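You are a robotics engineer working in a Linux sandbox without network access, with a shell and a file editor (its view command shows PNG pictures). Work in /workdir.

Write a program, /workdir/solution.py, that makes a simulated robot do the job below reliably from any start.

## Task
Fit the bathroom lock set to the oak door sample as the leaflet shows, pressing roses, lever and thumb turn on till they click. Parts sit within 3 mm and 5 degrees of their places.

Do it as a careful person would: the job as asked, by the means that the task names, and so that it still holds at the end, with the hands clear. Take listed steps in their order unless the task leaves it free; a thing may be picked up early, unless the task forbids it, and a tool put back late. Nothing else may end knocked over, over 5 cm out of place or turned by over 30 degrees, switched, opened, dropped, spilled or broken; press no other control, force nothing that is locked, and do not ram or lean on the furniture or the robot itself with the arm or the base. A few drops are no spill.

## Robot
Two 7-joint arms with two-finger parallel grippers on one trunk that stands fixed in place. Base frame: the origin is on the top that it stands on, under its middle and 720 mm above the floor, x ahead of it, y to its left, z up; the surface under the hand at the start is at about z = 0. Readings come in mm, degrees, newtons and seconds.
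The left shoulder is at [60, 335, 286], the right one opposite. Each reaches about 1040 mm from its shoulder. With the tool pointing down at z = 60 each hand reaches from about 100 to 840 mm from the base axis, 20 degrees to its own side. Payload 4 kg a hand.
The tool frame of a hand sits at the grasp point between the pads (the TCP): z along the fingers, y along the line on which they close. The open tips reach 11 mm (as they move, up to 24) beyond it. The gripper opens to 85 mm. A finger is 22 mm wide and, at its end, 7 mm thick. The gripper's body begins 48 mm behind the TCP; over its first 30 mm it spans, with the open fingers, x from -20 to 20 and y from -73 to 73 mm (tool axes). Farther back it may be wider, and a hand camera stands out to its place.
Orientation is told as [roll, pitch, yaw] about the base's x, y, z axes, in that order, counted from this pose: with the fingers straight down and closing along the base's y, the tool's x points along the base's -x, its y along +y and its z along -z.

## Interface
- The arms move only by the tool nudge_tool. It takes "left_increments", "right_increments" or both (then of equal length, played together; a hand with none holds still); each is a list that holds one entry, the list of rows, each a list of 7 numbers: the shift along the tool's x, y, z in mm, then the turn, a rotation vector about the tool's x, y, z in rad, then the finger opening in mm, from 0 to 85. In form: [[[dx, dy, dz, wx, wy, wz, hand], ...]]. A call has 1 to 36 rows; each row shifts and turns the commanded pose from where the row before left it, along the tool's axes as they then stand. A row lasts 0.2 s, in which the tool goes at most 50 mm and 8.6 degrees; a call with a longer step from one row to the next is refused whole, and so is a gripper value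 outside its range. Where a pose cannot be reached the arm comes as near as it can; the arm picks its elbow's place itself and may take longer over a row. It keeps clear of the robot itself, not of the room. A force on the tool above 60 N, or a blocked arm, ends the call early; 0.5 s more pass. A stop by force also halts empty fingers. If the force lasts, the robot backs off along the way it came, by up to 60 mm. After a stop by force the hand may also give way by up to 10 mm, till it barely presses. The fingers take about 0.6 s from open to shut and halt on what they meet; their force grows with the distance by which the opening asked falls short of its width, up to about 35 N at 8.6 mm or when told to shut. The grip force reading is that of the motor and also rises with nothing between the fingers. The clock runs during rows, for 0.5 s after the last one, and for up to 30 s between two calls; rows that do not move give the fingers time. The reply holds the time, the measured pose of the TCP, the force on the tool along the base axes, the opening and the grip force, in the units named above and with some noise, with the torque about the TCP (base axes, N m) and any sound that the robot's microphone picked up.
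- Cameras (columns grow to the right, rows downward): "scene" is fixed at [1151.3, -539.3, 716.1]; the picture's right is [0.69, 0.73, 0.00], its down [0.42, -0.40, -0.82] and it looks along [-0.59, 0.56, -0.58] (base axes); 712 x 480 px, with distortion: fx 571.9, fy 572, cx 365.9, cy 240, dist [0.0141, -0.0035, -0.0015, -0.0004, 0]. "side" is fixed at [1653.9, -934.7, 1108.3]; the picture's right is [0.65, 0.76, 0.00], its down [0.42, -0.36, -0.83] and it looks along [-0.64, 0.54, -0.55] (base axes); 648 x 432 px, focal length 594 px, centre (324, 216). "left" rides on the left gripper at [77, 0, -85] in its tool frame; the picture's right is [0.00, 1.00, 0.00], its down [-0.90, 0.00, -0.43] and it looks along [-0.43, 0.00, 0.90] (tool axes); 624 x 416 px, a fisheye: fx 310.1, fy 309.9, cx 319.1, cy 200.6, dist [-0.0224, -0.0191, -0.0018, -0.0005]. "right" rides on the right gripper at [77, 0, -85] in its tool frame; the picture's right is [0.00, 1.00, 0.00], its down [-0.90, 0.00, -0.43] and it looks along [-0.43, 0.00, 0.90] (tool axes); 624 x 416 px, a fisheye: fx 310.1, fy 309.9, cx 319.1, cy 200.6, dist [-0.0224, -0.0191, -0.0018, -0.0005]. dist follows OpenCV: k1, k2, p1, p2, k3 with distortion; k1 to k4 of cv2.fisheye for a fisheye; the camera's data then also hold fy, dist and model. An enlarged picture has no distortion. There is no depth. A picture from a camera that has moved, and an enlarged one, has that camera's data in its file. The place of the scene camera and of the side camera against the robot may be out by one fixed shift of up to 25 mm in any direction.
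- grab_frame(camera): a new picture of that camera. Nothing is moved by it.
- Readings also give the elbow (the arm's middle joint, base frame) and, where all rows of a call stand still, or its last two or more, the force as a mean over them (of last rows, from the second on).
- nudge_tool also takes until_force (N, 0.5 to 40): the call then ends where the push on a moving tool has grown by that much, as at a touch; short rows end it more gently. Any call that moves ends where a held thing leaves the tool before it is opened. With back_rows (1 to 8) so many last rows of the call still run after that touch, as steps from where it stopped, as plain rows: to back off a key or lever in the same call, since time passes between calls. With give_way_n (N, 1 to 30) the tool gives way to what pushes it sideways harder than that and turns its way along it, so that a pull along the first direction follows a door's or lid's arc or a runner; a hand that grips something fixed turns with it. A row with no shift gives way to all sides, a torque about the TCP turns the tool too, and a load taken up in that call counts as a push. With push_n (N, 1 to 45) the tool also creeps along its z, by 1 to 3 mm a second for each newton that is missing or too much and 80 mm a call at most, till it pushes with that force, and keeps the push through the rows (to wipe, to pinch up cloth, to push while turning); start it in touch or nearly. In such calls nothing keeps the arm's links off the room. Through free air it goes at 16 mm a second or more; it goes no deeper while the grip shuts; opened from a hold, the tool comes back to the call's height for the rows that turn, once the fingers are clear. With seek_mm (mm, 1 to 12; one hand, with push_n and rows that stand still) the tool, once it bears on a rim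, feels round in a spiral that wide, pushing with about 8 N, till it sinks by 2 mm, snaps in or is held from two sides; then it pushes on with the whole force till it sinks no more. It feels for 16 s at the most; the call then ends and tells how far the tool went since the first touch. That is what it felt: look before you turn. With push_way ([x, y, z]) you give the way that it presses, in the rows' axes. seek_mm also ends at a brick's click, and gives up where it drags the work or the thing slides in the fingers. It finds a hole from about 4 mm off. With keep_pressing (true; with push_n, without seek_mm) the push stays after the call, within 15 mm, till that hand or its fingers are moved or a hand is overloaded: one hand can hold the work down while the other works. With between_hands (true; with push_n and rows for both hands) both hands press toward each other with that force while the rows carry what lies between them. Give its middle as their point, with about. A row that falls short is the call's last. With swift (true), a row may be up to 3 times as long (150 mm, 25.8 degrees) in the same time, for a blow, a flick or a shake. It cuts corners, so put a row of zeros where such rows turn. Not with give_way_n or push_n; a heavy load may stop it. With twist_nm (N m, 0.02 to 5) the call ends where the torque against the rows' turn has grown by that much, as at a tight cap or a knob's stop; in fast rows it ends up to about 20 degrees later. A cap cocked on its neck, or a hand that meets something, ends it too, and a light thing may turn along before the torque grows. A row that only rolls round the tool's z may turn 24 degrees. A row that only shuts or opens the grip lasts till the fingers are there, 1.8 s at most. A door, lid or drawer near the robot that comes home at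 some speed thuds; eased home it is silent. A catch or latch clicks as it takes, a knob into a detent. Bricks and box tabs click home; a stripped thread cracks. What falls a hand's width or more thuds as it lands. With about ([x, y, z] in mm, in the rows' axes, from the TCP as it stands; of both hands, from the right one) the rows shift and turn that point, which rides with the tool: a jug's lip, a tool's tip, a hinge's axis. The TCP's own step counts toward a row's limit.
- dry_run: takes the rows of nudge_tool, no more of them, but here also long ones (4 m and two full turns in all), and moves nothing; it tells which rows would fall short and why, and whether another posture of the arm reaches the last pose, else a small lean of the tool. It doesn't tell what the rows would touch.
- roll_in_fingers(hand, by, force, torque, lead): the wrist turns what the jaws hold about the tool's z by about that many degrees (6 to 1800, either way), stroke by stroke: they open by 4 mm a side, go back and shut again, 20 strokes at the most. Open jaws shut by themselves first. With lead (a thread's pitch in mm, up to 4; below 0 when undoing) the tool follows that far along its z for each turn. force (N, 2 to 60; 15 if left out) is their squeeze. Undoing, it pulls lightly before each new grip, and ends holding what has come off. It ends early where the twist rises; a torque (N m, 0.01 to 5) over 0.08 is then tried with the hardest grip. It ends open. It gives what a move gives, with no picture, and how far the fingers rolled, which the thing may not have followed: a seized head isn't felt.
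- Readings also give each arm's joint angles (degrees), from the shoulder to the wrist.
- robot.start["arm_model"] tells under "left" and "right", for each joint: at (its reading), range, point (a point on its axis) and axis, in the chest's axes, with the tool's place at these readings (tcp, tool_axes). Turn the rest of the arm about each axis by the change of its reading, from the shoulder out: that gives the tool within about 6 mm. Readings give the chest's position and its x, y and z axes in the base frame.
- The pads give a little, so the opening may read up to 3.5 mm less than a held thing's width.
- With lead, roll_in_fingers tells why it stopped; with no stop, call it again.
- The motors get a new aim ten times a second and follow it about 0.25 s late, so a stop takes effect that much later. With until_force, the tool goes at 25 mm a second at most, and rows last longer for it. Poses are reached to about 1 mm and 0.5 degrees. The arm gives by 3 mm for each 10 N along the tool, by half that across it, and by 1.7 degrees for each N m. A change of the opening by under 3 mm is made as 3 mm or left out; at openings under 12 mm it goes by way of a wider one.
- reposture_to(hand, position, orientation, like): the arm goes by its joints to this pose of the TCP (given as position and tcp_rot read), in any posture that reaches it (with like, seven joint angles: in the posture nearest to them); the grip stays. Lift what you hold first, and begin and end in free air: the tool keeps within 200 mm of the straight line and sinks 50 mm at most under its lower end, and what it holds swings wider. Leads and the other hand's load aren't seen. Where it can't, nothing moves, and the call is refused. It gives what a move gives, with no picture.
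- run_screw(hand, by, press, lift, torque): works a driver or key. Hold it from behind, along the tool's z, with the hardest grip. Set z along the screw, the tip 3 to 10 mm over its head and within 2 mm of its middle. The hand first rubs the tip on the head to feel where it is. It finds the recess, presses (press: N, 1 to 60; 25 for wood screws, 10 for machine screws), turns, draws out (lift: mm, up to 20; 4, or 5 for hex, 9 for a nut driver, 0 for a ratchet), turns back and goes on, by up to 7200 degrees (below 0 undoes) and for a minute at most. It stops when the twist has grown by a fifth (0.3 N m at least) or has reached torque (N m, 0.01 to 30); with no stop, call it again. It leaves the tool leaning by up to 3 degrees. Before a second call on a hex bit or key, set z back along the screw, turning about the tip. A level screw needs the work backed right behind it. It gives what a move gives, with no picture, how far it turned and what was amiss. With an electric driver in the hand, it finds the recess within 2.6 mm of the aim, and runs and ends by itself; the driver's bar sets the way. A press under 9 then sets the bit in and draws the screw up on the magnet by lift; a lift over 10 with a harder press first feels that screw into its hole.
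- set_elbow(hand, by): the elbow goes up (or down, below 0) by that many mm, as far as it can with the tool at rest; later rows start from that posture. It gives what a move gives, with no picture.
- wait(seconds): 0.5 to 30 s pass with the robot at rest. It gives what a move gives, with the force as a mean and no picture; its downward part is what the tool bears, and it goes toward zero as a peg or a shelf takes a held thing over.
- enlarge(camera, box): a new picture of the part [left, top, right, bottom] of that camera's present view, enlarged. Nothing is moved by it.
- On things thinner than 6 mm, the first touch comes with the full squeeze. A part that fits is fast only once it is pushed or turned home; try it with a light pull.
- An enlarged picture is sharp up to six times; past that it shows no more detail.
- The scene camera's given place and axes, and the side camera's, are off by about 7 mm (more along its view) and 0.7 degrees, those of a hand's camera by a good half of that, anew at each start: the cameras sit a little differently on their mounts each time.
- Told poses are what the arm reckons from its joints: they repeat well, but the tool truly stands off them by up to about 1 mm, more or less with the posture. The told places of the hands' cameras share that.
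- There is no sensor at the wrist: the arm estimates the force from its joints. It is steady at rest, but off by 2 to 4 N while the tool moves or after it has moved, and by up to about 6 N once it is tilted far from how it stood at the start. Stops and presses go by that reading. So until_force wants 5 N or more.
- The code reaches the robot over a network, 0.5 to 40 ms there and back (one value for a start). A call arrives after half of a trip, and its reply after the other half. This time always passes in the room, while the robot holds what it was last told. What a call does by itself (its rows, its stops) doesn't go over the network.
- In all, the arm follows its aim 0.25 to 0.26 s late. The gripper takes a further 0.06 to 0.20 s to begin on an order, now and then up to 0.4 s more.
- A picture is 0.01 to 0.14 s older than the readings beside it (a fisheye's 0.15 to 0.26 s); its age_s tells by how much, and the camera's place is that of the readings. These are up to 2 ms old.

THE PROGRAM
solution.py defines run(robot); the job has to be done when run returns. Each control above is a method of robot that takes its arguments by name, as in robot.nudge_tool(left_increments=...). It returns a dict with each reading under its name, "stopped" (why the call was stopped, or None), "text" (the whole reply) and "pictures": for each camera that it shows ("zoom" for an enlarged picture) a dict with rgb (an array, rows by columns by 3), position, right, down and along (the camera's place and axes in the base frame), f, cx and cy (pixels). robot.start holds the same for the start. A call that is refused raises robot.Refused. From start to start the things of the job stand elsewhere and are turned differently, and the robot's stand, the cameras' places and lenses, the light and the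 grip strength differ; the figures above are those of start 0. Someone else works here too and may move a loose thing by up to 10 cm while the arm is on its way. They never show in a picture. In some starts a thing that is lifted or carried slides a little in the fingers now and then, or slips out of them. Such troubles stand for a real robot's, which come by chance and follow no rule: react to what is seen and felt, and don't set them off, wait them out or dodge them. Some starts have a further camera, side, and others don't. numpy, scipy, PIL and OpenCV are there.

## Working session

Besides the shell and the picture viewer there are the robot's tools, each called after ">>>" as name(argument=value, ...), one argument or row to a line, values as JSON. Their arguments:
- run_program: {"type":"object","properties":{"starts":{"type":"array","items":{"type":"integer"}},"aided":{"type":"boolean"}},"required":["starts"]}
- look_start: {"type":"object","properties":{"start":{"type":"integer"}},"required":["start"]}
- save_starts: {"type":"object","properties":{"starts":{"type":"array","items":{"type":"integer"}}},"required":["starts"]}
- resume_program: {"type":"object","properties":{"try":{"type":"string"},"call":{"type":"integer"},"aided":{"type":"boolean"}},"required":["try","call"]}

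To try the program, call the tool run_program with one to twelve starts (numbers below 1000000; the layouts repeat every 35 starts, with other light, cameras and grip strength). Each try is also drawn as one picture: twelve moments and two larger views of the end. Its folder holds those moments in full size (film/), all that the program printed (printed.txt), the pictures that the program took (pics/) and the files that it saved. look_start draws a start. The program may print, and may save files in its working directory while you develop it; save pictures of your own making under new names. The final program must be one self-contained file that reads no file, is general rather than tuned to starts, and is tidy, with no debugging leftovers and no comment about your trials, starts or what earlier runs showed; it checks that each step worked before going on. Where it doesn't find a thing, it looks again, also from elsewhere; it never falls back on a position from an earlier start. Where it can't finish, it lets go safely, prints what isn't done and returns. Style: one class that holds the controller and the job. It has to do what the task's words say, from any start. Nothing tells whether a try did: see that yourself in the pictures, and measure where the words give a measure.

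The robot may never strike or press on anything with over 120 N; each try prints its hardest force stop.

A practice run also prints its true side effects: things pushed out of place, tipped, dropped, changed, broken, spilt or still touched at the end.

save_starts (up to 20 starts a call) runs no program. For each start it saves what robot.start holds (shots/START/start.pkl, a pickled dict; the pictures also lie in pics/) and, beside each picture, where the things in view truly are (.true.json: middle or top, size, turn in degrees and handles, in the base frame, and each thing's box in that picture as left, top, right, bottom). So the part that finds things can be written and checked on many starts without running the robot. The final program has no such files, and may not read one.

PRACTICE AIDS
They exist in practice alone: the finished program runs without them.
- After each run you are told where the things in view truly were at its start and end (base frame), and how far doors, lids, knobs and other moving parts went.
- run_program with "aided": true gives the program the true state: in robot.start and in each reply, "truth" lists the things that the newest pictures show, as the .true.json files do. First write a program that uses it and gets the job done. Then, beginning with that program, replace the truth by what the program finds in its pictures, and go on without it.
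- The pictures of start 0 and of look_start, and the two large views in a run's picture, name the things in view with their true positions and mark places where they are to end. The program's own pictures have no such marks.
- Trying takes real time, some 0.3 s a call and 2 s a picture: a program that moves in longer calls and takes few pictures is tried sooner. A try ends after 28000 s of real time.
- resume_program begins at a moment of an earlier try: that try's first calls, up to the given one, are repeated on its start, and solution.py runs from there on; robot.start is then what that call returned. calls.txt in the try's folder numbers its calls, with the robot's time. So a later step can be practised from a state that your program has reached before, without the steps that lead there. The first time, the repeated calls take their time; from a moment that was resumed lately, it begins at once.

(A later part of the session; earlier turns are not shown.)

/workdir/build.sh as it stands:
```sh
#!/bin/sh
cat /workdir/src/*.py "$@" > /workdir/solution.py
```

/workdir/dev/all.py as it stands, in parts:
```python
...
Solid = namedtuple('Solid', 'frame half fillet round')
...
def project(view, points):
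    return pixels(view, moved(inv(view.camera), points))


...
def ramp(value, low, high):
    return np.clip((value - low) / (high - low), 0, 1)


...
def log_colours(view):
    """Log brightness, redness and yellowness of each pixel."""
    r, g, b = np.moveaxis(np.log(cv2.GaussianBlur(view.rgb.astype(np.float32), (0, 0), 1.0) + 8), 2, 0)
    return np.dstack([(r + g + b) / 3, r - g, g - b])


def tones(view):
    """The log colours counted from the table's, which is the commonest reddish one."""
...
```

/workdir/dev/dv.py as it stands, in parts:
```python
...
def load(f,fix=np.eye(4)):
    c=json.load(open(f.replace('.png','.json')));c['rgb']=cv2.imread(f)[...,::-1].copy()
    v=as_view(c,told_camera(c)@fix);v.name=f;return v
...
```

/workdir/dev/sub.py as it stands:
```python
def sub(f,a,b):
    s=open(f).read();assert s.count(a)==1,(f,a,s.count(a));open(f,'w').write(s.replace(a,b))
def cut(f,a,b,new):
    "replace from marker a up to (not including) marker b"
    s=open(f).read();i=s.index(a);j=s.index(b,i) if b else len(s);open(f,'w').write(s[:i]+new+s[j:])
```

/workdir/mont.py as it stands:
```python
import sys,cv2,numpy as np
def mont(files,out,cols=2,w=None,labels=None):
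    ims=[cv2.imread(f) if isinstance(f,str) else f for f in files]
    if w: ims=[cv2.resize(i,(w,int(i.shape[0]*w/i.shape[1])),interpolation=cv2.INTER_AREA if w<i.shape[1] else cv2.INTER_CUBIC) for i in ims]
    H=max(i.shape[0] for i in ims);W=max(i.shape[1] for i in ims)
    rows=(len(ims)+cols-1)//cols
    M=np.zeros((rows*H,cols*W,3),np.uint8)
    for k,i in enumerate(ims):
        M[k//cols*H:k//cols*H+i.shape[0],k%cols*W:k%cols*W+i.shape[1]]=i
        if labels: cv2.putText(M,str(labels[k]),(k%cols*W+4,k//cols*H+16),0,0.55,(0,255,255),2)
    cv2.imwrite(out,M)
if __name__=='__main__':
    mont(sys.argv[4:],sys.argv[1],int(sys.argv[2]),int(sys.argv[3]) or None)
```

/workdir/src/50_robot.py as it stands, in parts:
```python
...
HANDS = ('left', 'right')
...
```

>>> run_program(
  starts=[3,8,11,24,5,22,2,12,19,26,30,14],
  aided=true,
)

```text
start 3: the program ran to its end; ended at 152 s after 107 calls; force stops 0; side effects: none; picture: runs/020_start3/film.png
truly, at the start (base frame, mm): tubular latch middle [118.0, -37.0, 11.0], turned 87.0 degrees; thick spindle middle [105.0, 115.0, 46.0], turned 0.0 degrees; tubular bolt middle [235.0, 152.0, 13.0], turned 0.0 degrees; thin spindle middle [105.0, 50.0, 42.0], turned 0.0 degrees; door rose middle [442.0, 211.0, 9.0], turned 151.0 degrees; door rose middle [463.0, -100.0, 9.0], turned 89.0 degrees; lever handle middle [826.0, 125.0, 18.0], turned -76.0 degrees; thumb turn middle [639.0, 105.0, 24.0], turned 116.0 degrees; step ladder middle [430.0, 650.0, 175.0], turned 90.0 degrees; lock set leaflet middle [780.0, 307.0, 133.0], turned 0.0 degrees
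truly, at the end (base frame, mm): tubular latch middle [118.0, -37.0, 11.0], turned 87.0 degrees; thick spindle middle [105.0, 115.0, 46.0], turned 0.0 degrees; tubular bolt middle [235.0, 152.0, 13.0], turned 0.0 degrees; thin spindle middle [105.0, 50.0, 42.0], turned 0.0 degrees; door rose middle [442.0, 211.0, 9.0], turned 151.0 degrees; door rose middle [463.0, -100.0, 9.0], turned 89.0 degrees; lever handle middle [826.0, 125.0, 18.0], turned -76.0 degrees; thumb turn middle [639.0, 105.0, 24.0], turned 116.0 degrees; lock set leaflet middle [780.0, 307.0, 133.0], turned 0.0 degrees; step ladder middle [430.0, 650.0, 175.0], turned 90.0 degrees
['tubular latch', 'thick spindle', 'tubular bolt', 'thin spindle', 'door rose', 'door rose', 'lever handle', 'thumb turn', 'step ladder', 'lock set leaflet']
t=4 cpu=3 door [431.78  46.55  -4.4 ] -0.5023352692038786
t=37 cpu=6 cal 0.5307134453995714 [430.44  50.05  -0.45] [ 1.57  2.09 -5.3   0.17  0.38 -0.39]
t=66 cpu=9 cal 0.526311024270004 [430.62  49.49   0.03] 0.06969759379912108 [0.36 1.   1.1  0.13 0.14 0.06] [ 1.39  2.43 -5.68  0.18  0.4  -0.48]
t=72 cpu=9 scene [ 4.34 -2.45 28.24 -0.47  0.05  0.57] 0.5314745708041398
t=72 cpu=10 leaflet [355.5  253.77   0.49] 0.5240671866037525
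t=76 cpu=10 survey left [170.4  209.19   9.09]
t=79 cpu=11 survey left [450.36 239.53   9.82]
t=90 cpu=12 close left thick spindle
t=97 cpu=13 close left tubular bolt
t=105 cpu=13 close left door rose
t=112 cpu=14 survey right [150.7  -40.84   9.37]
t=115 cpu=15 survey right [450.75 -80.47  10.26]
t=118 cpu=15 survey right [740.72 -60.12  11.04]
t=122 cpu=16 survey right [760.5  119.91  10.85]
t=129 cpu=17 close right tubular latch
t=137 cpu=18 close right door rose
t=144 cpu=18 close right lever handle
t=152 cpu=19 close right thumb turn

start 8: the program ran to its end; ended at 153 s after 106 calls; force stops 0; side effects: none; picture: runs/020_start8/film.png
truly, at the start (base frame, mm): tubular latch middle [357.0, -54.0, 11.0], turned -92.0 degrees; thick spindle middle [155.0, 115.0, 46.0], turned 0.0 degrees; tubular bolt middle [282.0, 286.0, 10.0], turned 93.0 degrees; thin spindle middle [155.0, 50.0, 42.0], turned 0.0 degrees; door rose middle [500.0, -36.0, 9.0], turned 81.0 degrees; door rose middle [680.0, -138.0, 9.0], turned 110.0 degrees; lever handle middle [847.0, 61.0, 14.0], turned -12.0 degrees; thumb turn middle [663.0, 46.0, 24.0], turned -160.0 degrees; step ladder middle [480.0, 650.0, 175.0], turned 90.0 degrees
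truly, at the end (base frame, mm): tubular latch middle [357.0, -54.0, 11.0], turned -92.0 degrees; thick spindle middle [155.0, 115.0, 46.0], turned 0.0 degrees; tubular bolt middle [282.0, 286.0, 10.0], turned 93.0 degrees; thin spindle middle [155.0, 50.0, 42.0], turned 0.0 degrees; door rose middle [500.0, -36.0, 9.0], turned 81.0 degrees; door rose middle [680.0, -138.0, 9.0], turned 110.0 degrees; lever handle middle [847.0, 61.0, 14.0], turned -12.0 degrees; thumb turn middle [663.0, 46.0, 24.0], turned -160.0 degrees; lock set leaflet middle [846.0, 277.0, 133.0], turned -3.0 degrees; step ladder middle [480.0, 650.0, 175.0], turned 90.0 degrees
['tubular latch', 'thick spindle', 'tubular bolt', 'thin spindle', 'door rose', 'door rose', 'lever handle', 'thumb turn', 'step ladder']
t=4 cpu=3 door [474.25  53.84   0.31] -0.33989626526911737
t=36 cpu=5 cal 0.6223911065314922 [479.78  49.62  -0.44] [-3.59  2.09  0.54 -0.29  0.   -0.46]
t=69 cpu=7 cal 0.5862842065448489 [479.97  49.88  -0.23] 0.026714246492151438 [-1.54 -1.01  4.85 -0.27 -0.05 -0.25] [-3.57  2.17  0.42 -0.28  0.01 -0.45]
t=75 cpu=7 scene [ 5.48  9.12 15.28  0.11 -0.11  0.03] 0.5692904757248689
t=75 cpu=8 leaflet [371.29 223.95   0.62] 0.5418519454887704
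t=78 cpu=8 survey left [219.9  209.75  10.25]
t=82 cpu=9 survey left [499.89 239.88  10.06]
t=90 cpu=10 close left thick spindle
t=97 cpu=11 close left tubular bolt
t=104 cpu=11 survey right [200.02 -40.26   9.86]
t=108 cpu=12 survey right [500.04 -80.12   9.54]
t=112 cpu=12 survey right [790.03 -59.99   9.33]
t=115 cpu=13 survey right [809.94 120.02   9.6 ]
t=122 cpu=14 close right tubular latch
t=130 cpu=15 close right door rose
t=138 cpu=16 close right door rose
t=146 cpu=17 close right lever handle
t=153 cpu=18 close right thumb turn

start 11: the program ran to its end; ended at 166 s after 109 calls; force stops 0; side effects: none; picture: runs/020_start11/film.png
truly, at the start (base frame, mm): tubular latch middle [434.0, -48.0, 11.0], turned 153.0 degrees; thick spindle middle [155.0, 115.0, 46.0], turned 0.0 degrees; tubular bolt middle [426.0, 217.0, 10.0], turned 62.0 degrees; thin spindle middle [155.0, 50.0, 42.0], turned 0.0 degrees; door rose middle [608.0, 32.0, 9.0], turned 106.0 degrees; door rose middle [674.0, -93.0, 9.0], turned 143.0 degrees; lever handle middle [812.0, 133.0, 24.0], turned 87.0 degrees; thumb turn middle [856.0, 17.0, 10.0], turned 45.0 degrees; step ladder middle [480.0, 650.0, 175.0], turned 90.0 degrees; lock set leaflet middle [814.0, 303.0, 133.0], turned -3.0 degrees
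truly, at the end (base frame, mm): tubular latch middle [434.0, -48.0, 11.0], turned 153.0 degrees; thick spindle middle [155.0, 115.0, 46.0], turned 0.0 degrees; tubular bolt middle [426.0, 217.0, 10.0], turned 62.0 degrees; thin spindle middle [155.0, 50.0, 42.0], turned 0.0 degrees; door rose middle [608.0, 32.0, 9.0], turned 106.0 degrees; door rose middle [674.0, -93.0, 9.0], turned 143.0 degrees; lever handle middle [812.0, 133.0, 24.0], turned 87.0 degrees; thumb turn middle [856.0, 17.0, 10.0], turned 45.0 degrees; lock set leaflet middle [814.0, 303.0, 133.0], turned -3.0 degrees
['tubular latch', 'thick spindle', 'tubular bolt', 'thin spindle', 'door rose', 'door rose', 'lever handle', 'thumb turn', 'step ladder', 'lock set leaflet']
t=5 cpu=3 door [479.45  51.33   1.33] 0.004722704652792744
t=37 cpu=5 cal 0.4632893087249789 [479.87  50.89  -0.76] [-3.46  1.07 -0.04  0.04  0.23  0.1 ]
t=76 cpu=7 cal 0.5312047949079207 [479.71  50.13  -0.31] 0.10184164685187162 [ 0.73  0.3  -6.89 -0.45 -0.13 -0.37] [-3.09  1.5  -0.43  0.05  0.16  0.1 ]
t=82 cpu=8 scene [ 8.44  3.99 16.98  0.34 -0.07  0.7 ] 0.5461636376272897
t=82 cpu=8 leaflet [337.17 250.52   0.46] 0.5296398441123594
t=86 cpu=8 survey left [219.43 209.67   9.55]
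t=89 cpu=9 survey left [499.37 240.17   9.48]
t=98 cpu=10 close left thick spindle
t=108 cpu=11 close left tubular bolt
t=115 cpu=11 survey right [199.87 -40.36   9.82]
t=118 cpu=12 survey right [499.94 -79.83   9.83]
t=122 cpu=12 survey right [789.91 -59.31   9.77]
t=125 cpu=13 survey right [809.59 120.72   9.57]
t=132 cpu=14 close right tubular latch
t=140 cpu=15 close right door rose
t=150 cpu=16 close right door rose
t=158 cpu=17 close right lever handle
t=166 cpu=18 close right thumb turn

start 24: the program ran to its end; ended at 168 s after 106 calls; force stops 0; side effects: none; picture: runs/020_start24/film.png
truly, at the start (base frame, mm): tubular latch middle [232.0, -12.0, 13.0], turned 8.0 degrees; thick spindle middle [155.0, 115.0, 46.0], turned 0.0 degrees; tubular bolt middle [182.0, 201.0, 10.0], turned -87.0 degrees; thin spindle middle [155.0, 50.0, 42.0], turned 0.0 degrees; door rose middle [538.0, -5.0, 9.0], turned 102.0 degrees; door rose middle [466.0, 210.0, 9.0], turned -152.0 degrees; lever handle middle [882.0, -5.0, 10.0], turned 161.0 degrees; thumb turn middle [624.0, 151.0, 13.0], turned -180.0 degrees; step ladder middle [480.0, 650.0, 175.0], turned 90.0 degrees
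truly, at the end (base frame, mm): tubular latch middle [232.0, -12.0, 13.0], turned 8.0 degrees; thick spindle middle [155.0, 115.0, 46.0], turned 0.0 degrees; tubular bolt middle [182.0, 201.0, 10.0], turned -87.0 degrees; thin spindle middle [155.0, 50.0, 42.0], turned 0.0 degrees; door rose middle [538.0, -5.0, 9.0], turned 102.0 degrees; door rose middle [466.0, 210.0, 9.0], turned -152.0 degrees; lever handle middle [882.0, -5.0, 10.0], turned 161.0 degrees; thumb turn middle [624.0, 151.0, 13.0], turned -180.0 degrees; lock set leaflet middle [831.0, 304.0, 133.0], turned 3.0 degrees
['tubular latch', 'thick spindle', 'tubular bolt', 'thin spindle', 'door rose', 'door rose', 'lever handle', 'thumb turn', 'step ladder']
t=4 cpu=3 door [480.39  44.34   1.54] 0.1609215926696592
t=42 cpu=5 cal 0.5711780542311383 [480.23  48.88  -0.34] [3.21 0.67 2.45 0.27 0.07 0.31]
t=75 cpu=8 cal 0.5687922544038345 [479.83  50.24  -0.12] -0.028205191489777466 [-2.51  4.84  7.2   0.29 -0.06 -0.26] [2.72 0.32 2.13 0.27 0.11 0.35]
t=81 cpu=8 scene [ 2.93 15.99 16.64  0.42  0.41  1.01] 0.5096449856325493
t=81 cpu=9 leaflet [356.   253.42   0.05] 0.4756626750962972
t=84 cpu=9 survey left [219.92 210.37   9.99]
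t=88 cpu=10 survey left [499.93 240.24   9.69]
t=95 cpu=11 close left thick spindle
t=102 cpu=12 close left tubular bolt
t=114 cpu=13 close left door rose
t=122 cpu=13 survey right [199.79 -39.62  10.23]
t=126 cpu=14 survey right [499.77 -79.76   9.97]
t=130 cpu=14 survey right [789.78 -59.91   9.67]
t=134 cpu=15 survey right [809.87 120.08   9.49]
t=142 cpu=16 close right tubular latch
t=150 cpu=17 close right door rose
t=158 cpu=18 close right lever handle
t=168 cpu=19 close right thumb turn

start 5: the program ran to its end; ended at 155 s after 109 calls; force stops 0; side effects: none; picture: runs/020_start5/film.png
truly, at the start (base frame, mm): tubular latch middle [404.0, 269.0, 11.0], turned 110.0 degrees; thick spindle middle [315.0, 445.0, 46.0], turned -90.0 degrees; tubular bolt middle [372.0, 391.0, 13.0], turned -107.0 degrees; thin spindle middle [250.0, 445.0, 42.0], turned -90.0 degrees; door rose middle [267.0, -272.0, 9.0], turned 56.0 degrees; door rose middle [102.0, 72.0, 9.0], turned 45.0 degrees; lever handle middle [233.0, 155.0, 12.0], turned 5.0 degrees; thumb turn middle [405.0, 2.0, 10.0], turned 35.0 degrees; lock set leaflet middle [503.0, -256.0, 133.0], turned -88.0 degrees
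truly, at the end (base frame, mm): tubular latch middle [404.0, 269.0, 11.0], turned 110.0 degrees; thick spindle middle [315.0, 445.0, 46.0], turned -90.0 degrees; tubular bolt middle [372.0, 391.0, 13.0], turned -107.0 degrees; thin spindle middle [250.0, 445.0, 42.0], turned -90.0 degrees; door rose middle [267.0, -272.0, 9.0], turned 56.0 degrees; door rose middle [102.0, 72.0, 9.0], turned 45.0 degrees; lever handle middle [233.0, 155.0, 12.0], turned 5.0 degrees; thumb turn middle [405.0, 2.0, 10.0], turned 35.0 degrees; lock set leaflet middle [503.0, -256.0, 133.0], turned -88.0 degrees
['tubular latch', 'thick spindle', 'tubular bolt', 'thin spindle', 'door rose', 'door rose', 'lever handle', 'thumb turn', 'lock set leaflet']
t=4 cpu=3 door [249.81 118.61   4.83] -90.25388457399619
t=36 cpu=5 cal 0.5891516228607135 [249.28 119.96   0.35] [-1.84 -1.68  2.32  0.12  0.3  -0.31]
t=67 cpu=7 cal 0.6053201895271405 [249.7  119.94   0.63] -89.96558657640597 [-3.05  3.77 -6.89  0.22  0.34 -0.15] [-1.9  -1.4   2.2   0.13  0.29 -0.29]
t=73 cpu=7 scene [ 3.71 -7.55 19.72  0.08 -0.23 -0.72] 0.4995417920573584
t=73 cpu=7 leaflet [370.95 252.61   0.01] 0.38741158276180776
t=77 cpu=8 survey left [159.53 399.89  10.57]
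t=80 cpu=9 survey left [409.54 380.04  10.49]
t=83 cpu=9 survey left [119.71  99.87  10.68]
t=91 cpu=10 close left tubular latch
t=101 cpu=11 close left thick spindle
t=109 cpu=12 close left tubular bolt
t=118 cpu=13 close left door rose
t=126 cpu=14 close left lever handle
t=134 cpu=14 survey right [439.71 100.06  10.56]
t=138 cpu=15 survey right [ 139.89 -190.12   10.77]
t=140 cpu=15 survey right [ 319.9  -210.01   10.71]
t=148 cpu=16 close right door rose
t=155 cpu=17 close right thumb turn

start 22: the program ran to its end; ended at 165 s after 111 calls; force stops 0; side effects: none; picture: runs/020_start22/film.png
truly, at the start (base frame, mm): tubular latch middle [232.0, 286.0, 11.0], turned 6.0 degrees; thick spindle middle [120.0, 184.0, 46.0], turned -45.0 degrees; tubular bolt middle [170.0, -100.0, 10.0], turned 98.0 degrees; thin spindle middle [74.0, 138.0, 42.0], turned -45.0 degrees; door rose middle [483.0, 18.0, 9.0], turned -14.0 degrees; door rose middle [284.0, -162.0, 9.0], turned -46.0 degrees; lever handle middle [638.0, -341.0, 10.0], turned 93.0 degrees; thumb turn middle [518.0, -277.0, 24.0], turned -80.0 degrees; step ladder middle [728.0, 332.0, 175.0], turned 45.0 degrees; lock set leaflet middle [757.0, -169.0, 133.0], turned -46.0 degrees
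truly, at the end (base frame, mm): tubular latch middle [232.0, 286.0, 11.0], turned 6.0 degrees; thick spindle middle [120.0, 184.0, 46.0], turned -45.0 degrees; tubular bolt middle [170.0, -100.0, 10.0], turned 98.0 degrees; thin spindle middle [74.0, 138.0, 42.0], turned -45.0 degrees; door rose middle [483.0, 18.0, 9.0], turned -14.0 degrees; door rose middle [284.0, -162.0, 9.0], turned -46.0 degrees; lever handle middle [638.0, -341.0, 10.0], turned 93.0 degrees; thumb turn middle [518.0, -277.0, 24.0], turned -80.0 degrees; lock set leaflet middle [757.0, -169.0, 133.0], turned -46.0 degrees
['tubular latch', 'thick spindle', 'tubular bolt', 'thin spindle', 'door rose', 'door rose', 'lever handle', 'thumb turn', 'step ladder', 'lock set leaflet']
t=5 cpu=3 door [305.73 -95.2   -3.89] -44.78567024702658
t=44 cpu=5 cal 0.6169601417300665 [303.25 -92.91   0.31] [ 1.22 -0.35 -5.44 -0.08  0.01  0.26]
t=72 cpu=7 cal 0.6009930449159172 [304.04 -92.78   0.83] -45.02344645478561 [-1.03  1.03 -1.49  0.14 -0.04  0.26] [ 1.05 -0.04 -5.75 -0.08  0.04  0.32]
t=77 cpu=8 scene [14.18  9.2  -1.91 -0.37  0.22 -0.01] 0.5909638047352461
t=77 cpu=8 leaflet [376.53 262.07   0.57] 0.5098099167072164
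t=81 cpu=8 survey left [42.47 41.68 10.66]
t=84 cpu=9 survey left [233.45 204.24  10.61]
t=96 cpu=10 close left tubular latch
t=109 cpu=12 close left thick spindle
t=117 cpu=13 survey right [452.58  27.37  10.79]
t=120 cpu=13 survey right [ 226.21 -198.81   10.88]
t=124 cpu=14 survey right [ 445.34 -389.82   11.07]
t=126 cpu=15 survey right [ 586.81 -276.74   11.03]
t=134 cpu=15 close right tubular bolt
t=144 cpu=16 close right door rose
t=151 cpu=17 close right door rose
t=158 cpu=18 close right lever handle
t=165 cpu=19 close right thumb turn

start 2: the program ran to its end; ended at 158 s after 108 calls; force stops 0; side effects: none; picture: runs/020_start2/film.png
truly, at the start (base frame, mm): tubular latch middle [291.0, -149.0, 11.0], turned 27.0 degrees; thick spindle middle [155.0, 115.0, 46.0], turned 0.0 degrees; tubular bolt middle [311.0, 96.0, 20.0], turned 94.0 degrees; thin spindle middle [155.0, 50.0, 42.0], turned 0.0 degrees; door rose middle [541.0, 23.0, 9.0], turned -160.0 degrees; door rose middle [583.0, -162.0, 9.0], turned -67.0 degrees; lever handle middle [901.0, 42.0, 10.0], turned 73.0 degrees; thumb turn middle [617.0, -57.0, 10.0], turned -161.0 degrees
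truly, at the end (base frame, mm): tubular latch middle [291.0, -149.0, 11.0], turned 27.0 degrees; thick spindle middle [155.0, 115.0, 46.0], turned 0.0 degrees; tubular bolt middle [311.0, 96.0, 20.0], turned 94.0 degrees; thin spindle middle [155.0, 50.0, 42.0], turned 0.0 degrees; door rose middle [541.0, 23.0, 9.0], turned -160.0 degrees; door rose middle [583.0, -162.0, 9.0], turned -67.0 degrees; lever handle middle [901.0, 42.0, 10.0], turned 73.0 degrees; thumb turn middle [617.0, -57.0, 10.0], turned -161.0 degrees; lock set leaflet middle [837.0, 301.0, 133.0], turned 5.0 degrees; step ladder middle [480.0, 650.0, 175.0], turned 90.0 degrees
['tubular latch', 'thick spindle', 'tubular bolt', 'thin spindle', 'door rose', 'door rose', 'lever handle', 'thumb turn']
t=5 cpu=3 door [479.55  55.44   2.53] -0.0425958970425356
t=36 cpu=4 cal 0.6084438308312619 [480.5   49.89   0.21] [-4.99  4.43  1.55  0.16  0.05 -0.09]
t=75 cpu=7 cal 0.5994095249989813 [479.53  49.67   0.46] 0.040913651536261274 [-0.25 -4.5   5.52 -0.18 -0.09  0.1 ] [-5.23  4.92  1.11  0.2   0.02 -0.04]
t=81 cpu=7 scene [10.94  6.84 12.26 -0.23 -0.29  0.59] 0.5001307650955511
t=81 cpu=7 leaflet [359.59 250.71  -0.11] 0.4857238176338501
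t=84 cpu=8 survey left [219.42 209.48  10.69]
t=88 cpu=8 survey left [499.4  239.68  10.54]
t=96 cpu=9 close left thick spindle
t=103 cpu=10 close left tubular bolt
t=110 cpu=11 survey right [199.6  -40.53  10.59]
t=113 cpu=11 survey right [499.63 -80.32  10.39]
t=117 cpu=12 survey right [789.62 -60.11  10.22]
t=120 cpu=13 survey right [809.49 119.9   10.29]
t=128 cpu=14 close right tubular latch
t=135 cpu=15 close right door rose
t=142 cpu=16 close right door rose
t=151 cpu=17 close right lever handle
t=158 cpu=18 close right thumb turn

start 12: the program ran to its end; ended at 151 s after 104 calls; force stops 0; side effects: none; picture: runs/020_start12/film.png
truly, at the start (base frame, mm): tubular latch middle [326.0, -121.0, 11.0], turned 23.0 degrees; thick spindle middle [155.0, 115.0, 46.0], turned 0.0 degrees; tubular bolt middle [487.0, -43.0, 10.0], turned -155.0 degrees; thin spindle middle [155.0, 50.0, 42.0], turned 0.0 degrees; door rose middle [789.0, -28.0, 9.0], turned 120.0 degrees; door rose middle [579.0, -22.0, 9.0], turned 108.0 degrees; lever handle middle [688.0, 116.0, 24.0], turned -160.0 degrees; thumb turn middle [417.0, -5.0, 10.0], turned 30.0 degrees; step ladder middle [480.0, 650.0, 175.0], turned 90.0 degrees; lock set leaflet middle [828.0, 301.0, 133.0], turned 0.0 degrees
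truly, at the end (base frame, mm): tubular latch middle [326.0, -121.0, 11.0], turned 23.0 degrees; thick spindle middle [155.0, 115.0, 46.0], turned 0.0 degrees; tubular bolt middle [487.0, -43.0, 10.0], turned -155.0 degrees; thin spindle middle [155.0, 50.0, 42.0], turned 0.0 degrees; door rose middle [789.0, -28.0, 9.0], turned 120.0 degrees; door rose middle [579.0, -22.0, 9.0], turned 108.0 degrees; lever handle middle [688.0, 116.0, 24.0], turned -160.0 degrees; thumb turn middle [417.0, -5.0, 10.0], turned 30.0 degrees; step ladder middle [480.0, 650.0, 175.0], turned 90.0 degrees
['tubular latch', 'thick spindle', 'tubular bolt', 'thin spindle', 'door rose', 'door rose', 'lever handle', 'thumb turn', 'step ladder', 'lock set leaflet']
t=5 cpu=3 door [483.82  56.47  -1.99] 0.14857827038333038
t=30 cpu=4 cal 0.4821279672797943 [479.83  50.95   0.11] [-1.09  0.16 -6.17  0.17 -0.38 -0.1 ]
t=64 cpu=7 cal 0.5201452033709484 [479.51  50.44   0.36] -0.01576665428990424 [ -0.12   1.77 -10.43   0.04  -0.18  -0.45] [-0.75  0.51 -6.43  0.18 -0.47 -0.1 ]
t=70 cpu=7 scene [-6.08  5.85 19.94  0.43 -0.09  0.45] 0.5392773344681641
t=70 cpu=7 leaflet [349.67 249.     0.35] 0.5768340878853564
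t=74 cpu=8 survey left [219.56 210.49  10.72]
t=77 cpu=8 survey left [499.57 240.41  10.72]
t=84 cpu=9 close left thick spindle
t=91 cpu=10 survey right [199.49 -39.51  10.24]
t=94 cpu=10 survey right [499.48 -79.59  10.1 ]
t=98 cpu=11 survey right [789.48 -59.67  10.09]
t=102 cpu=12 survey right [809.53 120.33  10.44]
t=110 cpu=13 close right tubular latch
t=118 cpu=14 close right tubular bolt
t=126 cpu=15 close right door rose
t=134 cpu=16 close right door rose
t=142 cpu=16 close right lever handle
t=150 cpu=17 close right thumb turn

start 19: the program ran to its end; ended at 158 s after 108 calls; force stops 0; side effects: none; picture: runs/020_start19/film.png
truly, at the start (base frame, mm): tubular latch middle [311.0, 181.0, 13.0], turned 42.0 degrees; thick spindle middle [155.0, 115.0, 46.0], turned 0.0 degrees; tubular bolt middle [312.0, -51.0, 10.0], turned 119.0 degrees; thin spindle middle [155.0, 50.0, 42.0], turned 0.0 degrees; door rose middle [461.0, -3.0, 9.0], turned 89.0 degrees; door rose middle [560.0, -59.0, 9.0], turned -145.0 degrees; lever handle middle [645.0, 72.0, 24.0], turned -61.0 degrees; thumb turn middle [814.0, 62.0, 24.0], turned 109.0 degrees; step ladder middle [480.0, 650.0, 175.0], turned 90.0 degrees
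truly, at the end (base frame, mm): tubular latch middle [311.0, 181.0, 13.0], turned 42.0 degrees; thick spindle middle [155.0, 115.0, 46.0], turned 0.0 degrees; tubular bolt middle [312.0, -51.0, 10.0], turned 119.0 degrees; thin spindle middle [155.0, 50.0, 42.0], turned 0.0 degrees; door rose middle [461.0, -3.0, 9.0], turned 89.0 degrees; door rose middle [560.0, -59.0, 9.0], turned -145.0 degrees; lever handle middle [645.0, 72.0, 24.0], turned -61.0 degrees; thumb turn middle [814.0, 62.0, 24.0], turned 109.0 degrees; lock set leaflet middle [851.0, 289.0, 133.0], turned -3.0 degrees
['tubular latch', 'thick spindle', 'tubular bolt', 'thin spindle', 'door rose', 'door rose', 'lever handle', 'thumb turn', 'step ladder']
t=5 cpu=3 door [478.45  52.09   5.68] -0.07820719741565119
t=37 cpu=4 cal 0.6182165495282915 [480.01  50.85   0.04] [ 0.04 -0.09  4.64 -0.05 -0.19 -0.18]
t=76 cpu=7 cal 0.6222767887355023 [479.54  50.24  -0.09] 0.06821584665207779 [ 3.   -0.84  0.75 -0.06  0.06 -0.32] [ 0.09  0.35  4.7  -0.03 -0.23 -0.18]
t=82 cpu=7 scene [ 1.74 -3.86 18.26 -0.51  0.01  0.04] 0.5205750250880102
t=82 cpu=7 leaflet [373.19 235.44   0.57] 0.543897411877087
t=86 cpu=8 survey left [219.36 209.92  10.36]
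t=89 cpu=8 survey left [499.32 240.25  10.18]
t=96 cpu=9 close left tubular latch
t=104 cpu=10 close left thick spindle
t=111 cpu=11 survey right [199.66 -40.11   9.99]
t=114 cpu=12 survey right [499.7  -79.75   9.69]
t=118 cpu=12 survey right [789.68 -59.4    9.49]
t=121 cpu=13 survey right [809.47 120.62   9.75]
t=128 cpu=14 close right tubular bolt
t=135 cpu=15 close right door rose
t=142 cpu=16 close right door rose
t=150 cpu=17 close right lever handle
t=158 cpu=17 close right thumb turn

start 26: the program ran to its end; ended at 161 s after 114 calls; force stops 0; side effects: none; picture: runs/020_start26/film.png
truly, at the start (base frame, mm): tubular latch middle [105.0, 213.0, 11.0], turned -111.0 degrees; thick spindle middle [155.0, 115.0, 46.0], turned 0.0 degrees; tubular bolt middle [451.0, 213.0, 10.0], turned -71.0 degrees; thin spindle middle [155.0, 50.0, 42.0], turned 0.0 degrees; door rose middle [430.0, -60.0, 9.0], turned 26.0 degrees; door rose middle [575.0, 214.0, 9.0], turned 63.0 degrees; lever handle middle [590.0, -7.0, 24.0], turned -97.0 degrees; thumb turn middle [754.0, -29.0, 10.0], turned -87.0 degrees; step ladder middle [480.0, 650.0, 175.0], turned 90.0 degrees
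truly, at the end (base frame, mm): tubular latch middle [105.0, 213.0, 11.0], turned -111.0 degrees; thick spindle middle [155.0, 115.0, 46.0], turned 0.0 degrees; tubular bolt middle [451.0, 213.0, 10.0], turned -71.0 degrees; thin spindle middle [155.0, 50.0, 42.0], turned 0.0 degrees; door rose middle [430.0, -60.0, 9.0], turned 26.0 degrees; door rose middle [575.0, 214.0, 9.0], turned 63.0 degrees; lever handle middle [590.0, -7.0, 24.0], turned -97.0 degrees; thumb turn middle [754.0, -29.0, 10.0], turned -87.0 degrees; step ladder middle [480.0, 650.0, 175.0], turned 90.0 degrees
['tubular latch', 'thick spindle', 'tubular bolt', 'thin spindle', 'door rose', 'door rose', 'lever handle', 'thumb turn', 'step ladder']
t=12 cpu=5 door [480.09  48.99   1.88] -0.20810062575760033
t=40 cpu=7 cal 0.5884214671885188 [480.04  49.73  -0.03] [-1.57 -0.42 -0.25  0.07  0.02  0.4 ]
t=80 cpu=10 cal 0.561209415261514 [479.47  50.41  -0.19] -0.06772421337510515 [ 0.96  1.83 -2.81  0.44  0.17 -0.14] [-1.86 -0.3  -0.16  0.08  0.01  0.48]
t=85 cpu=10 scene [11.23  9.84 -5.44  0.43 -0.2   0.04] 0.5023501241851229
t=85 cpu=10 leaflet [372.09 252.     0.5 ] 0.4815371867310792
t=89 cpu=11 survey left [219.67 210.71  10.02]
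t=92 cpu=11 survey left [499.71 240.38   9.79]
t=101 cpu=12 close left tubular latch
t=108 cpu=13 close left thick spindle
t=115 cpu=14 close left tubular bolt
t=121 cpu=15 close left door rose
t=128 cpu=15 survey right [199.38 -39.26  10.04]
t=131 cpu=16 survey right [499.33 -79.62   9.8 ]
t=135 cpu=17 survey right [789.35 -59.96   9.56]
t=138 cpu=17 survey right [809.56 120.02   9.54]
t=146 cpu=18 close right door rose
t=152 cpu=19 close right lever handle
t=161 cpu=20 close right thumb turn

start 30: the program ran to its end; ended at 160 s after 108 calls; force stops 0; side effects: none; picture: runs/020_start30/film.png
truly, at the start (base frame, mm): tubular latch middle [287.0, 131.0, 17.0], turned 70.0 degrees; thick spindle middle [155.0, 115.0, 46.0], turned 0.0 degrees; tubular bolt middle [373.0, -27.0, 10.0], turned 46.0 degrees; thin spindle middle [155.0, 50.0, 42.0], turned 0.0 degrees; door rose middle [553.0, -30.0, 9.0], turned -114.0 degrees; door rose middle [560.0, -110.0, 9.0], turned -11.0 degrees; lever handle middle [794.0, 124.0, 24.0], turned 117.0 degrees; thumb turn middle [681.0, 111.0, 24.0], turned -46.0 degrees; step ladder middle [480.0, 650.0, 175.0], turned 90.0 degrees
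truly, at the end (base frame, mm): tubular latch middle [287.0, 131.0, 17.0], turned 70.0 degrees; thick spindle middle [155.0, 115.0, 46.0], turned 0.0 degrees; tubular bolt middle [373.0, -27.0, 10.0], turned 46.0 degrees; thin spindle middle [155.0, 50.0, 42.0], turned 0.0 degrees; door rose middle [553.0, -30.0, 9.0], turned -114.0 degrees; door rose middle [560.0, -110.0, 9.0], turned -11.0 degrees; lever handle middle [794.0, 124.0, 24.0], turned 117.0 degrees; thumb turn middle [681.0, 111.0, 24.0], turned -46.0 degrees; lock set leaflet middle [832.0, 310.0, 133.0], turned 2.0 degrees; step ladder middle [480.0, 650.0, 175.0], turned 90.0 degrees
['tubular latch', 'thick spindle', 'tubular bolt', 'thin spindle', 'door rose', 'door rose', 'lever handle', 'thumb turn', 'step ladder']
t=5 cpu=3 door [478.38  49.66   2.46] 0.5393818269597316
t=36 cpu=4 cal 0.5571180580016477 [480.2   49.47  -0.18] [ 3.19  1.56  0.76 -0.02 -0.48  0.35]
t=75 cpu=7 cal 0.5869286929955365 [480.75  50.32   0.14] 0.15506835415534131 [ 0.86  7.38 -9.59  0.25  0.18  0.42] [ 3.11  1.09  0.53 -0.02 -0.44  0.36]
t=81 cpu=7 scene [ 9.14 15.69 -2.67 -0.43 -0.53  0.37] 0.5497352676558851
t=81 cpu=7 leaflet [352.8  261.04  -0.18] 0.5682562358516793
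t=84 cpu=8 survey left [220.32 209.63   9.97]
t=88 cpu=8 survey left [500.24 240.38  10.03]
t=94 cpu=9 close left tubular latch
t=107 cpu=10 close left thick spindle
t=114 cpu=11 survey right [201.   -40.43  10.12]
t=117 cpu=12 survey right [501.1  -79.62  10.22]
t=121 cpu=12 survey right [791.05 -58.83  10.28]
t=124 cpu=13 survey right [810.56 121.22  10.18]
t=131 cpu=14 close right tubular bolt
t=138 cpu=15 close right door rose
t=144 cpu=16 close right door rose
t=153 cpu=17 close right lever handle
t=160 cpu=18 close right thumb turn

start 14: the program ran to its end; ended at 170 s after 108 calls; force stops 0; side effects: none; picture: runs/020_start14/film.png
truly, at the start (base frame, mm): tubular latch middle [385.0, -119.0, 11.0], turned -85.0 degrees; thick spindle middle [155.0, 115.0, 46.0], turned 0.0 degrees; tubular bolt middle [65.0, 139.0, 10.0], turned -28.0 degrees; thin spindle middle [155.0, 50.0, 42.0], turned 0.0 degrees; door rose middle [507.0, -26.0, 9.0], turned 46.0 degrees; door rose middle [474.0, 207.0, 9.0], turned 12.0 degrees; lever handle middle [754.0, 130.0, 24.0], turned 100.0 degrees; thumb turn middle [727.0, -36.0, 10.0], turned -132.0 degrees; step ladder middle [480.0, 650.0, 175.0], turned 90.0 degrees; lock set leaflet middle [748.0, 305.0, 133.0], turned -1.0 degrees
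truly, at the end (base frame, mm): tubular latch middle [385.0, -119.0, 11.0], turned -85.0 degrees; thick spindle middle [155.0, 115.0, 46.0], turned 0.0 degrees; tubular bolt middle [65.0, 139.0, 10.0], turned -28.0 degrees; thin spindle middle [155.0, 50.0, 42.0], turned 0.0 degrees; door rose middle [507.0, -26.0, 9.0], turned 46.0 degrees; door rose middle [474.0, 207.0, 9.0], turned 12.0 degrees; lever handle middle [754.0, 130.0, 24.0], turned 100.0 degrees; thumb turn middle [727.0, -36.0, 10.0], turned -132.0 degrees; lock set leaflet middle [748.0, 305.0, 133.0], turned -1.0 degrees
['tubular latch', 'thick spindle', 'tubular bolt', 'thin spindle', 'door rose', 'door rose', 'lever handle', 'thumb turn', 'step ladder', 'lock set leaflet']
t=5 cpu=3 door [480.12  50.85  -3.42] 0.12189148643670437
t=42 cpu=6 cal 0.5845948290949115 [480.55  49.64  -0.23] [ 1.61  1.16 -4.87 -0.   -0.27  0.05]
t=72 cpu=8 cal 0.5952980094444644 [479.86  50.06  -0.18] -0.03570998692144064 [ 5.03 -4.16 -0.59 -0.2   0.28  0.1 ] [ 1.25  1.32 -4.96  0.03 -0.25  0.06]
t=78 cpu=9 scene [ 0.47 -6.39 12.1  -0.25  0.03  0.46] 0.5048832023337708
t=78 cpu=9 leaflet [270.45 255.08   0.33] 0.5083949427828983
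t=82 cpu=10 survey left [219.97 210.23   9.9 ]
t=85 cpu=10 survey left [499.99 240.06   9.65]
t=98 cpu=11 close left thick spindle
t=110 cpu=12 close left tubular bolt
t=123 cpu=13 close left door rose
t=130 cpu=13 survey right [199.82 -39.76  10.13]
t=133 cpu=14 survey right [499.79 -79.94   9.92]
t=136 cpu=15 survey right [789.8  -60.12   9.66]
t=140 cpu=15 survey right [809.92 119.86   9.49]
t=148 cpu=16 close right tubular latch
t=155 cpu=17 close right door rose
t=163 cpu=18 close right lever handle
t=170 cpu=19 close right thumb turn
```

```bash
cd /workdir
cat >> dev/dv.py <<'E'
def unslim(d):
    v=SimpleNamespace(**d);v.rgb=cv2.imdecode(d['rgb'],1);v.blurs={};v.screens=[Solid(*s) for s in d['screens']];return v
DATA={int(f.split('start')[1].split('/')[0]):f for f in sorted(glob.glob('/workdir/runs/0[12][90]_start*/data.pkl'))}
def data(st):
    D=pickle.load(open(DATA[st],'rb'))
    for k in ('cal','survey'): D[k]=[unslim(v) for v in D[k]]
    D['scene']=unslim(D['scene']);D['close']=[(t,p,[unslim(v) for v in vs]) for t,p,vs in D['close']]
    return SimpleNamespace(**D)
bgr=lambda v:v.rgb[...,::-1].copy()
E
cat > dev/t2.py <<'E'
exec(open('/workdir/dev/dv.py').read())
D=data(19);print([v.rgb.shape for v in D.survey],[v.f for v in D.survey],D.scene.rgb.shape,[(v.rgb.shape,round(v.f)) for v in D.close[0][2]])
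mont([bgr(v) for v in D.survey+[D.scene]+D.cal[:1]],'v/a.png',4,440)
ims=[]
for k in range(3):
    for t,p,vs in D.close: ims.append(bgr(vs[k]))
mont(ims,'v/b.png',7,250)
E
python3 dev/t2.py
```

```text
[(624, 624, 3), (624, 624, 3), (624, 624, 3), (624, 624, 3), (624, 624, 3), (624, 624, 3)] [467.7, 467.7, 467.7, 407.6, 407.6, 407.6] (481, 712, 3) [((624, 624, 3), 870), ((624, 624, 3), 686), ((481, 712, 3), 3142)]
```

View /workdir/v/a.png

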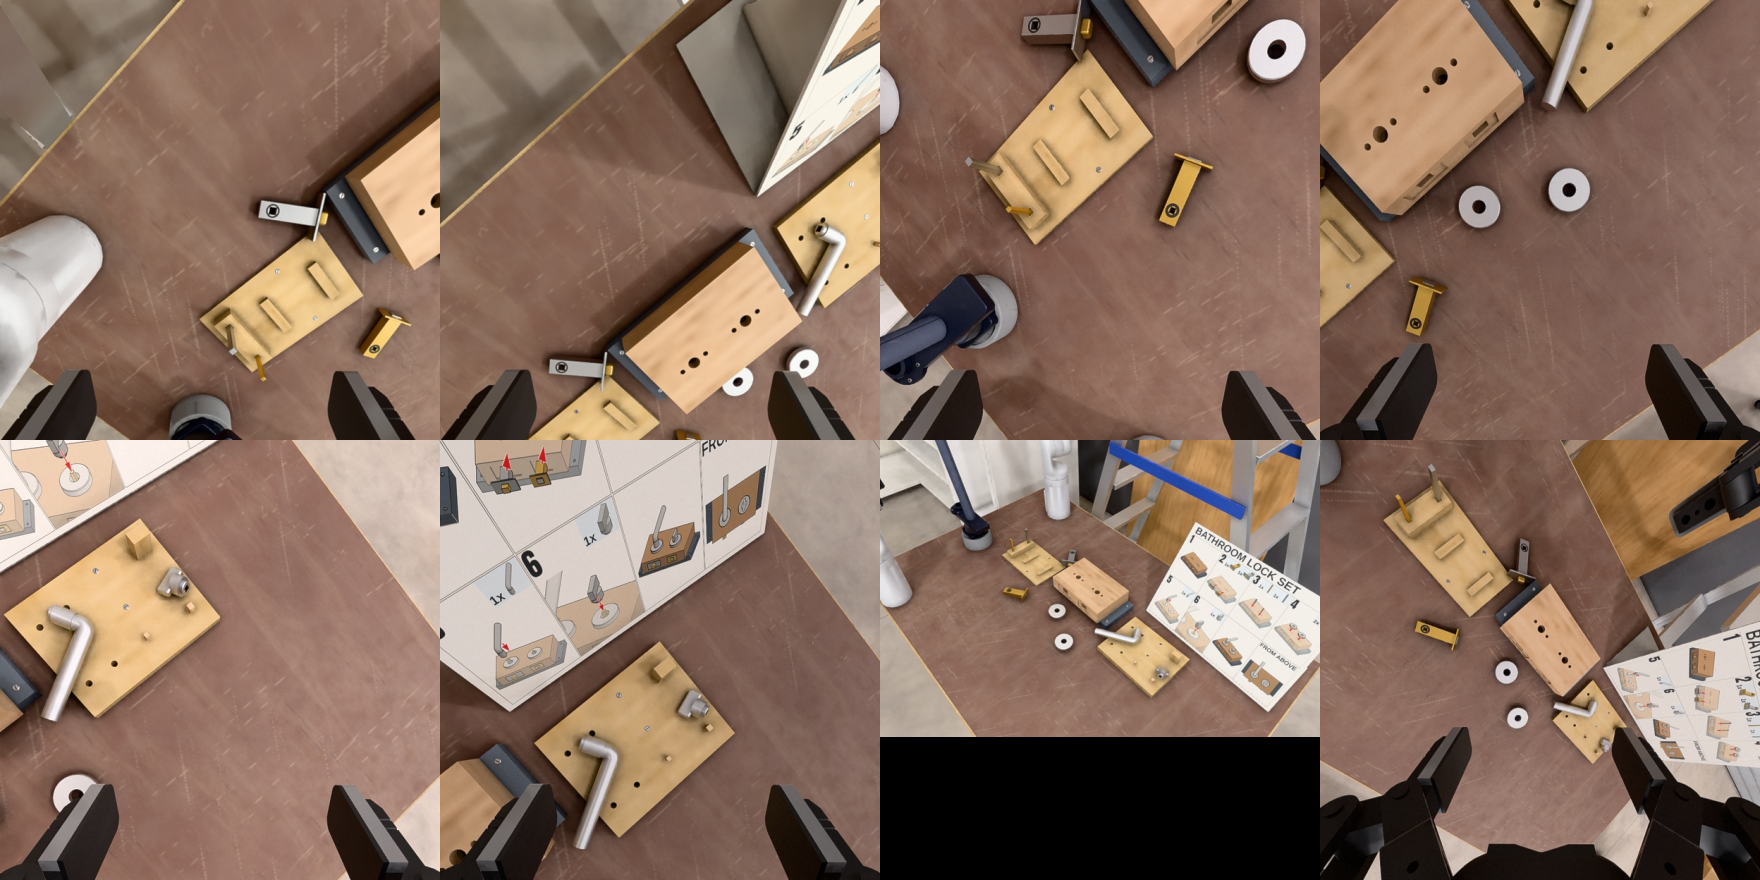

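View /workdir/v/b.png

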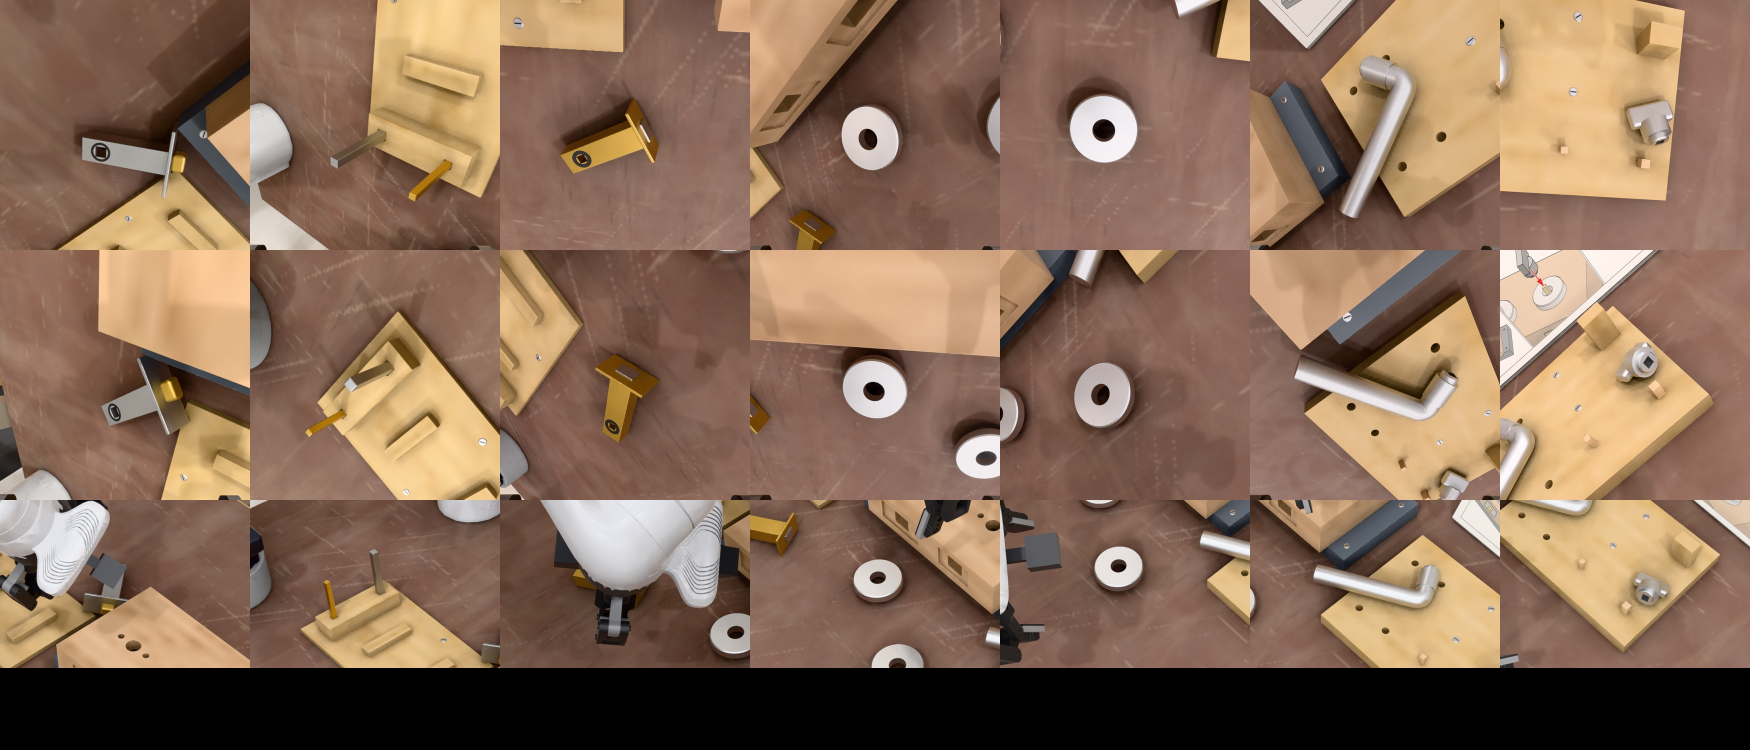

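```bash
cd /workdir && cat > dev/t2.py <<'E'
exec(open('/workdir/dev/dv.py').read())
ims=[]
for st in (19,3,11,12):
    D=data(st);white={}
    for n in HANDS:
        white[n]=np.median([(log_colours(v)-tones(v))[0,0] for v in D.survey+D.cal if v.name==n],0)
        print(st,n,np.array([(log_colours(v)-tones(v))[0,0] for v in D.survey+D.cal if v.name==n])[:,1:].T)
    for k in (0,1):
      row=[];row2=[]
      for t,p,vs in D.close:
        if 'spindle' in t['name']: continue
        v=vs[k];T=log_colours(v)-white[v.name];c=project(v,np.array(t['centre'])).astype(int)
        crop=lambda a:cv2.resize(a[max(c[1]-200,0):c[1]+200,max(c[0]-200,0):c[0]+200],(140,140),interpolation=cv2.INTER_AREA)
        row.append(crop(bgr(v)));row2.append(crop(np.dstack([ramp(T[...,2],.35,.8),0*T[...,0]+ramp(-T[...,1]-T[...,2],.05,.35),ramp(-T[...,1]-T[...,2],.05,.35)])*255).astype(np.uint8))
      ims+=row+row2
mont(ims,'v/a.png',12)
E
python3 dev/t2.py
```

```text
19 left [[0.26 0.25 0.26 0.28 0.24 0.2 ]
 [0.15 0.14 0.15 0.18 0.13 0.1 ]]
19 right [[0.29 0.28 0.28 0.29 0.28 0.3  0.31 0.23 0.26]
 [0.14 0.12 0.12 0.13 0.12 0.14 0.16 0.08 0.1 ]]
3 left [[0.23 0.25 0.21 0.21 0.17 0.23]
 [0.09 0.12 0.09 0.09 0.06 0.1 ]]
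3 right [[0.21 0.21 0.2  0.26 0.19 0.22 0.18 0.22 0.19]
 [0.1  0.09 0.09 0.14 0.08 0.1  0.08 0.11 0.07]]
11 left [[0.26 0.25 0.26 0.28 0.24 0.2 ]
 [0.13 0.13 0.13 0.16 0.11 0.09]]
11 right [[0.26 0.23 0.24 0.25 0.23 0.26 0.27 0.18 0.22]
 [0.14 0.12 0.12 0.14 0.12 0.14 0.16 0.08 0.11]]
12 left [[0.26 0.26 0.27 0.28 0.25 0.22]
 [0.1  0.11 0.11 0.13 0.09 0.07]]
12 right [[0.26 0.25 0.24 0.28 0.23 0.26 0.27 0.19 0.28]
 [0.11 0.1  0.09 0.11 0.09 0.1  0.12 0.06 0.12]]
```

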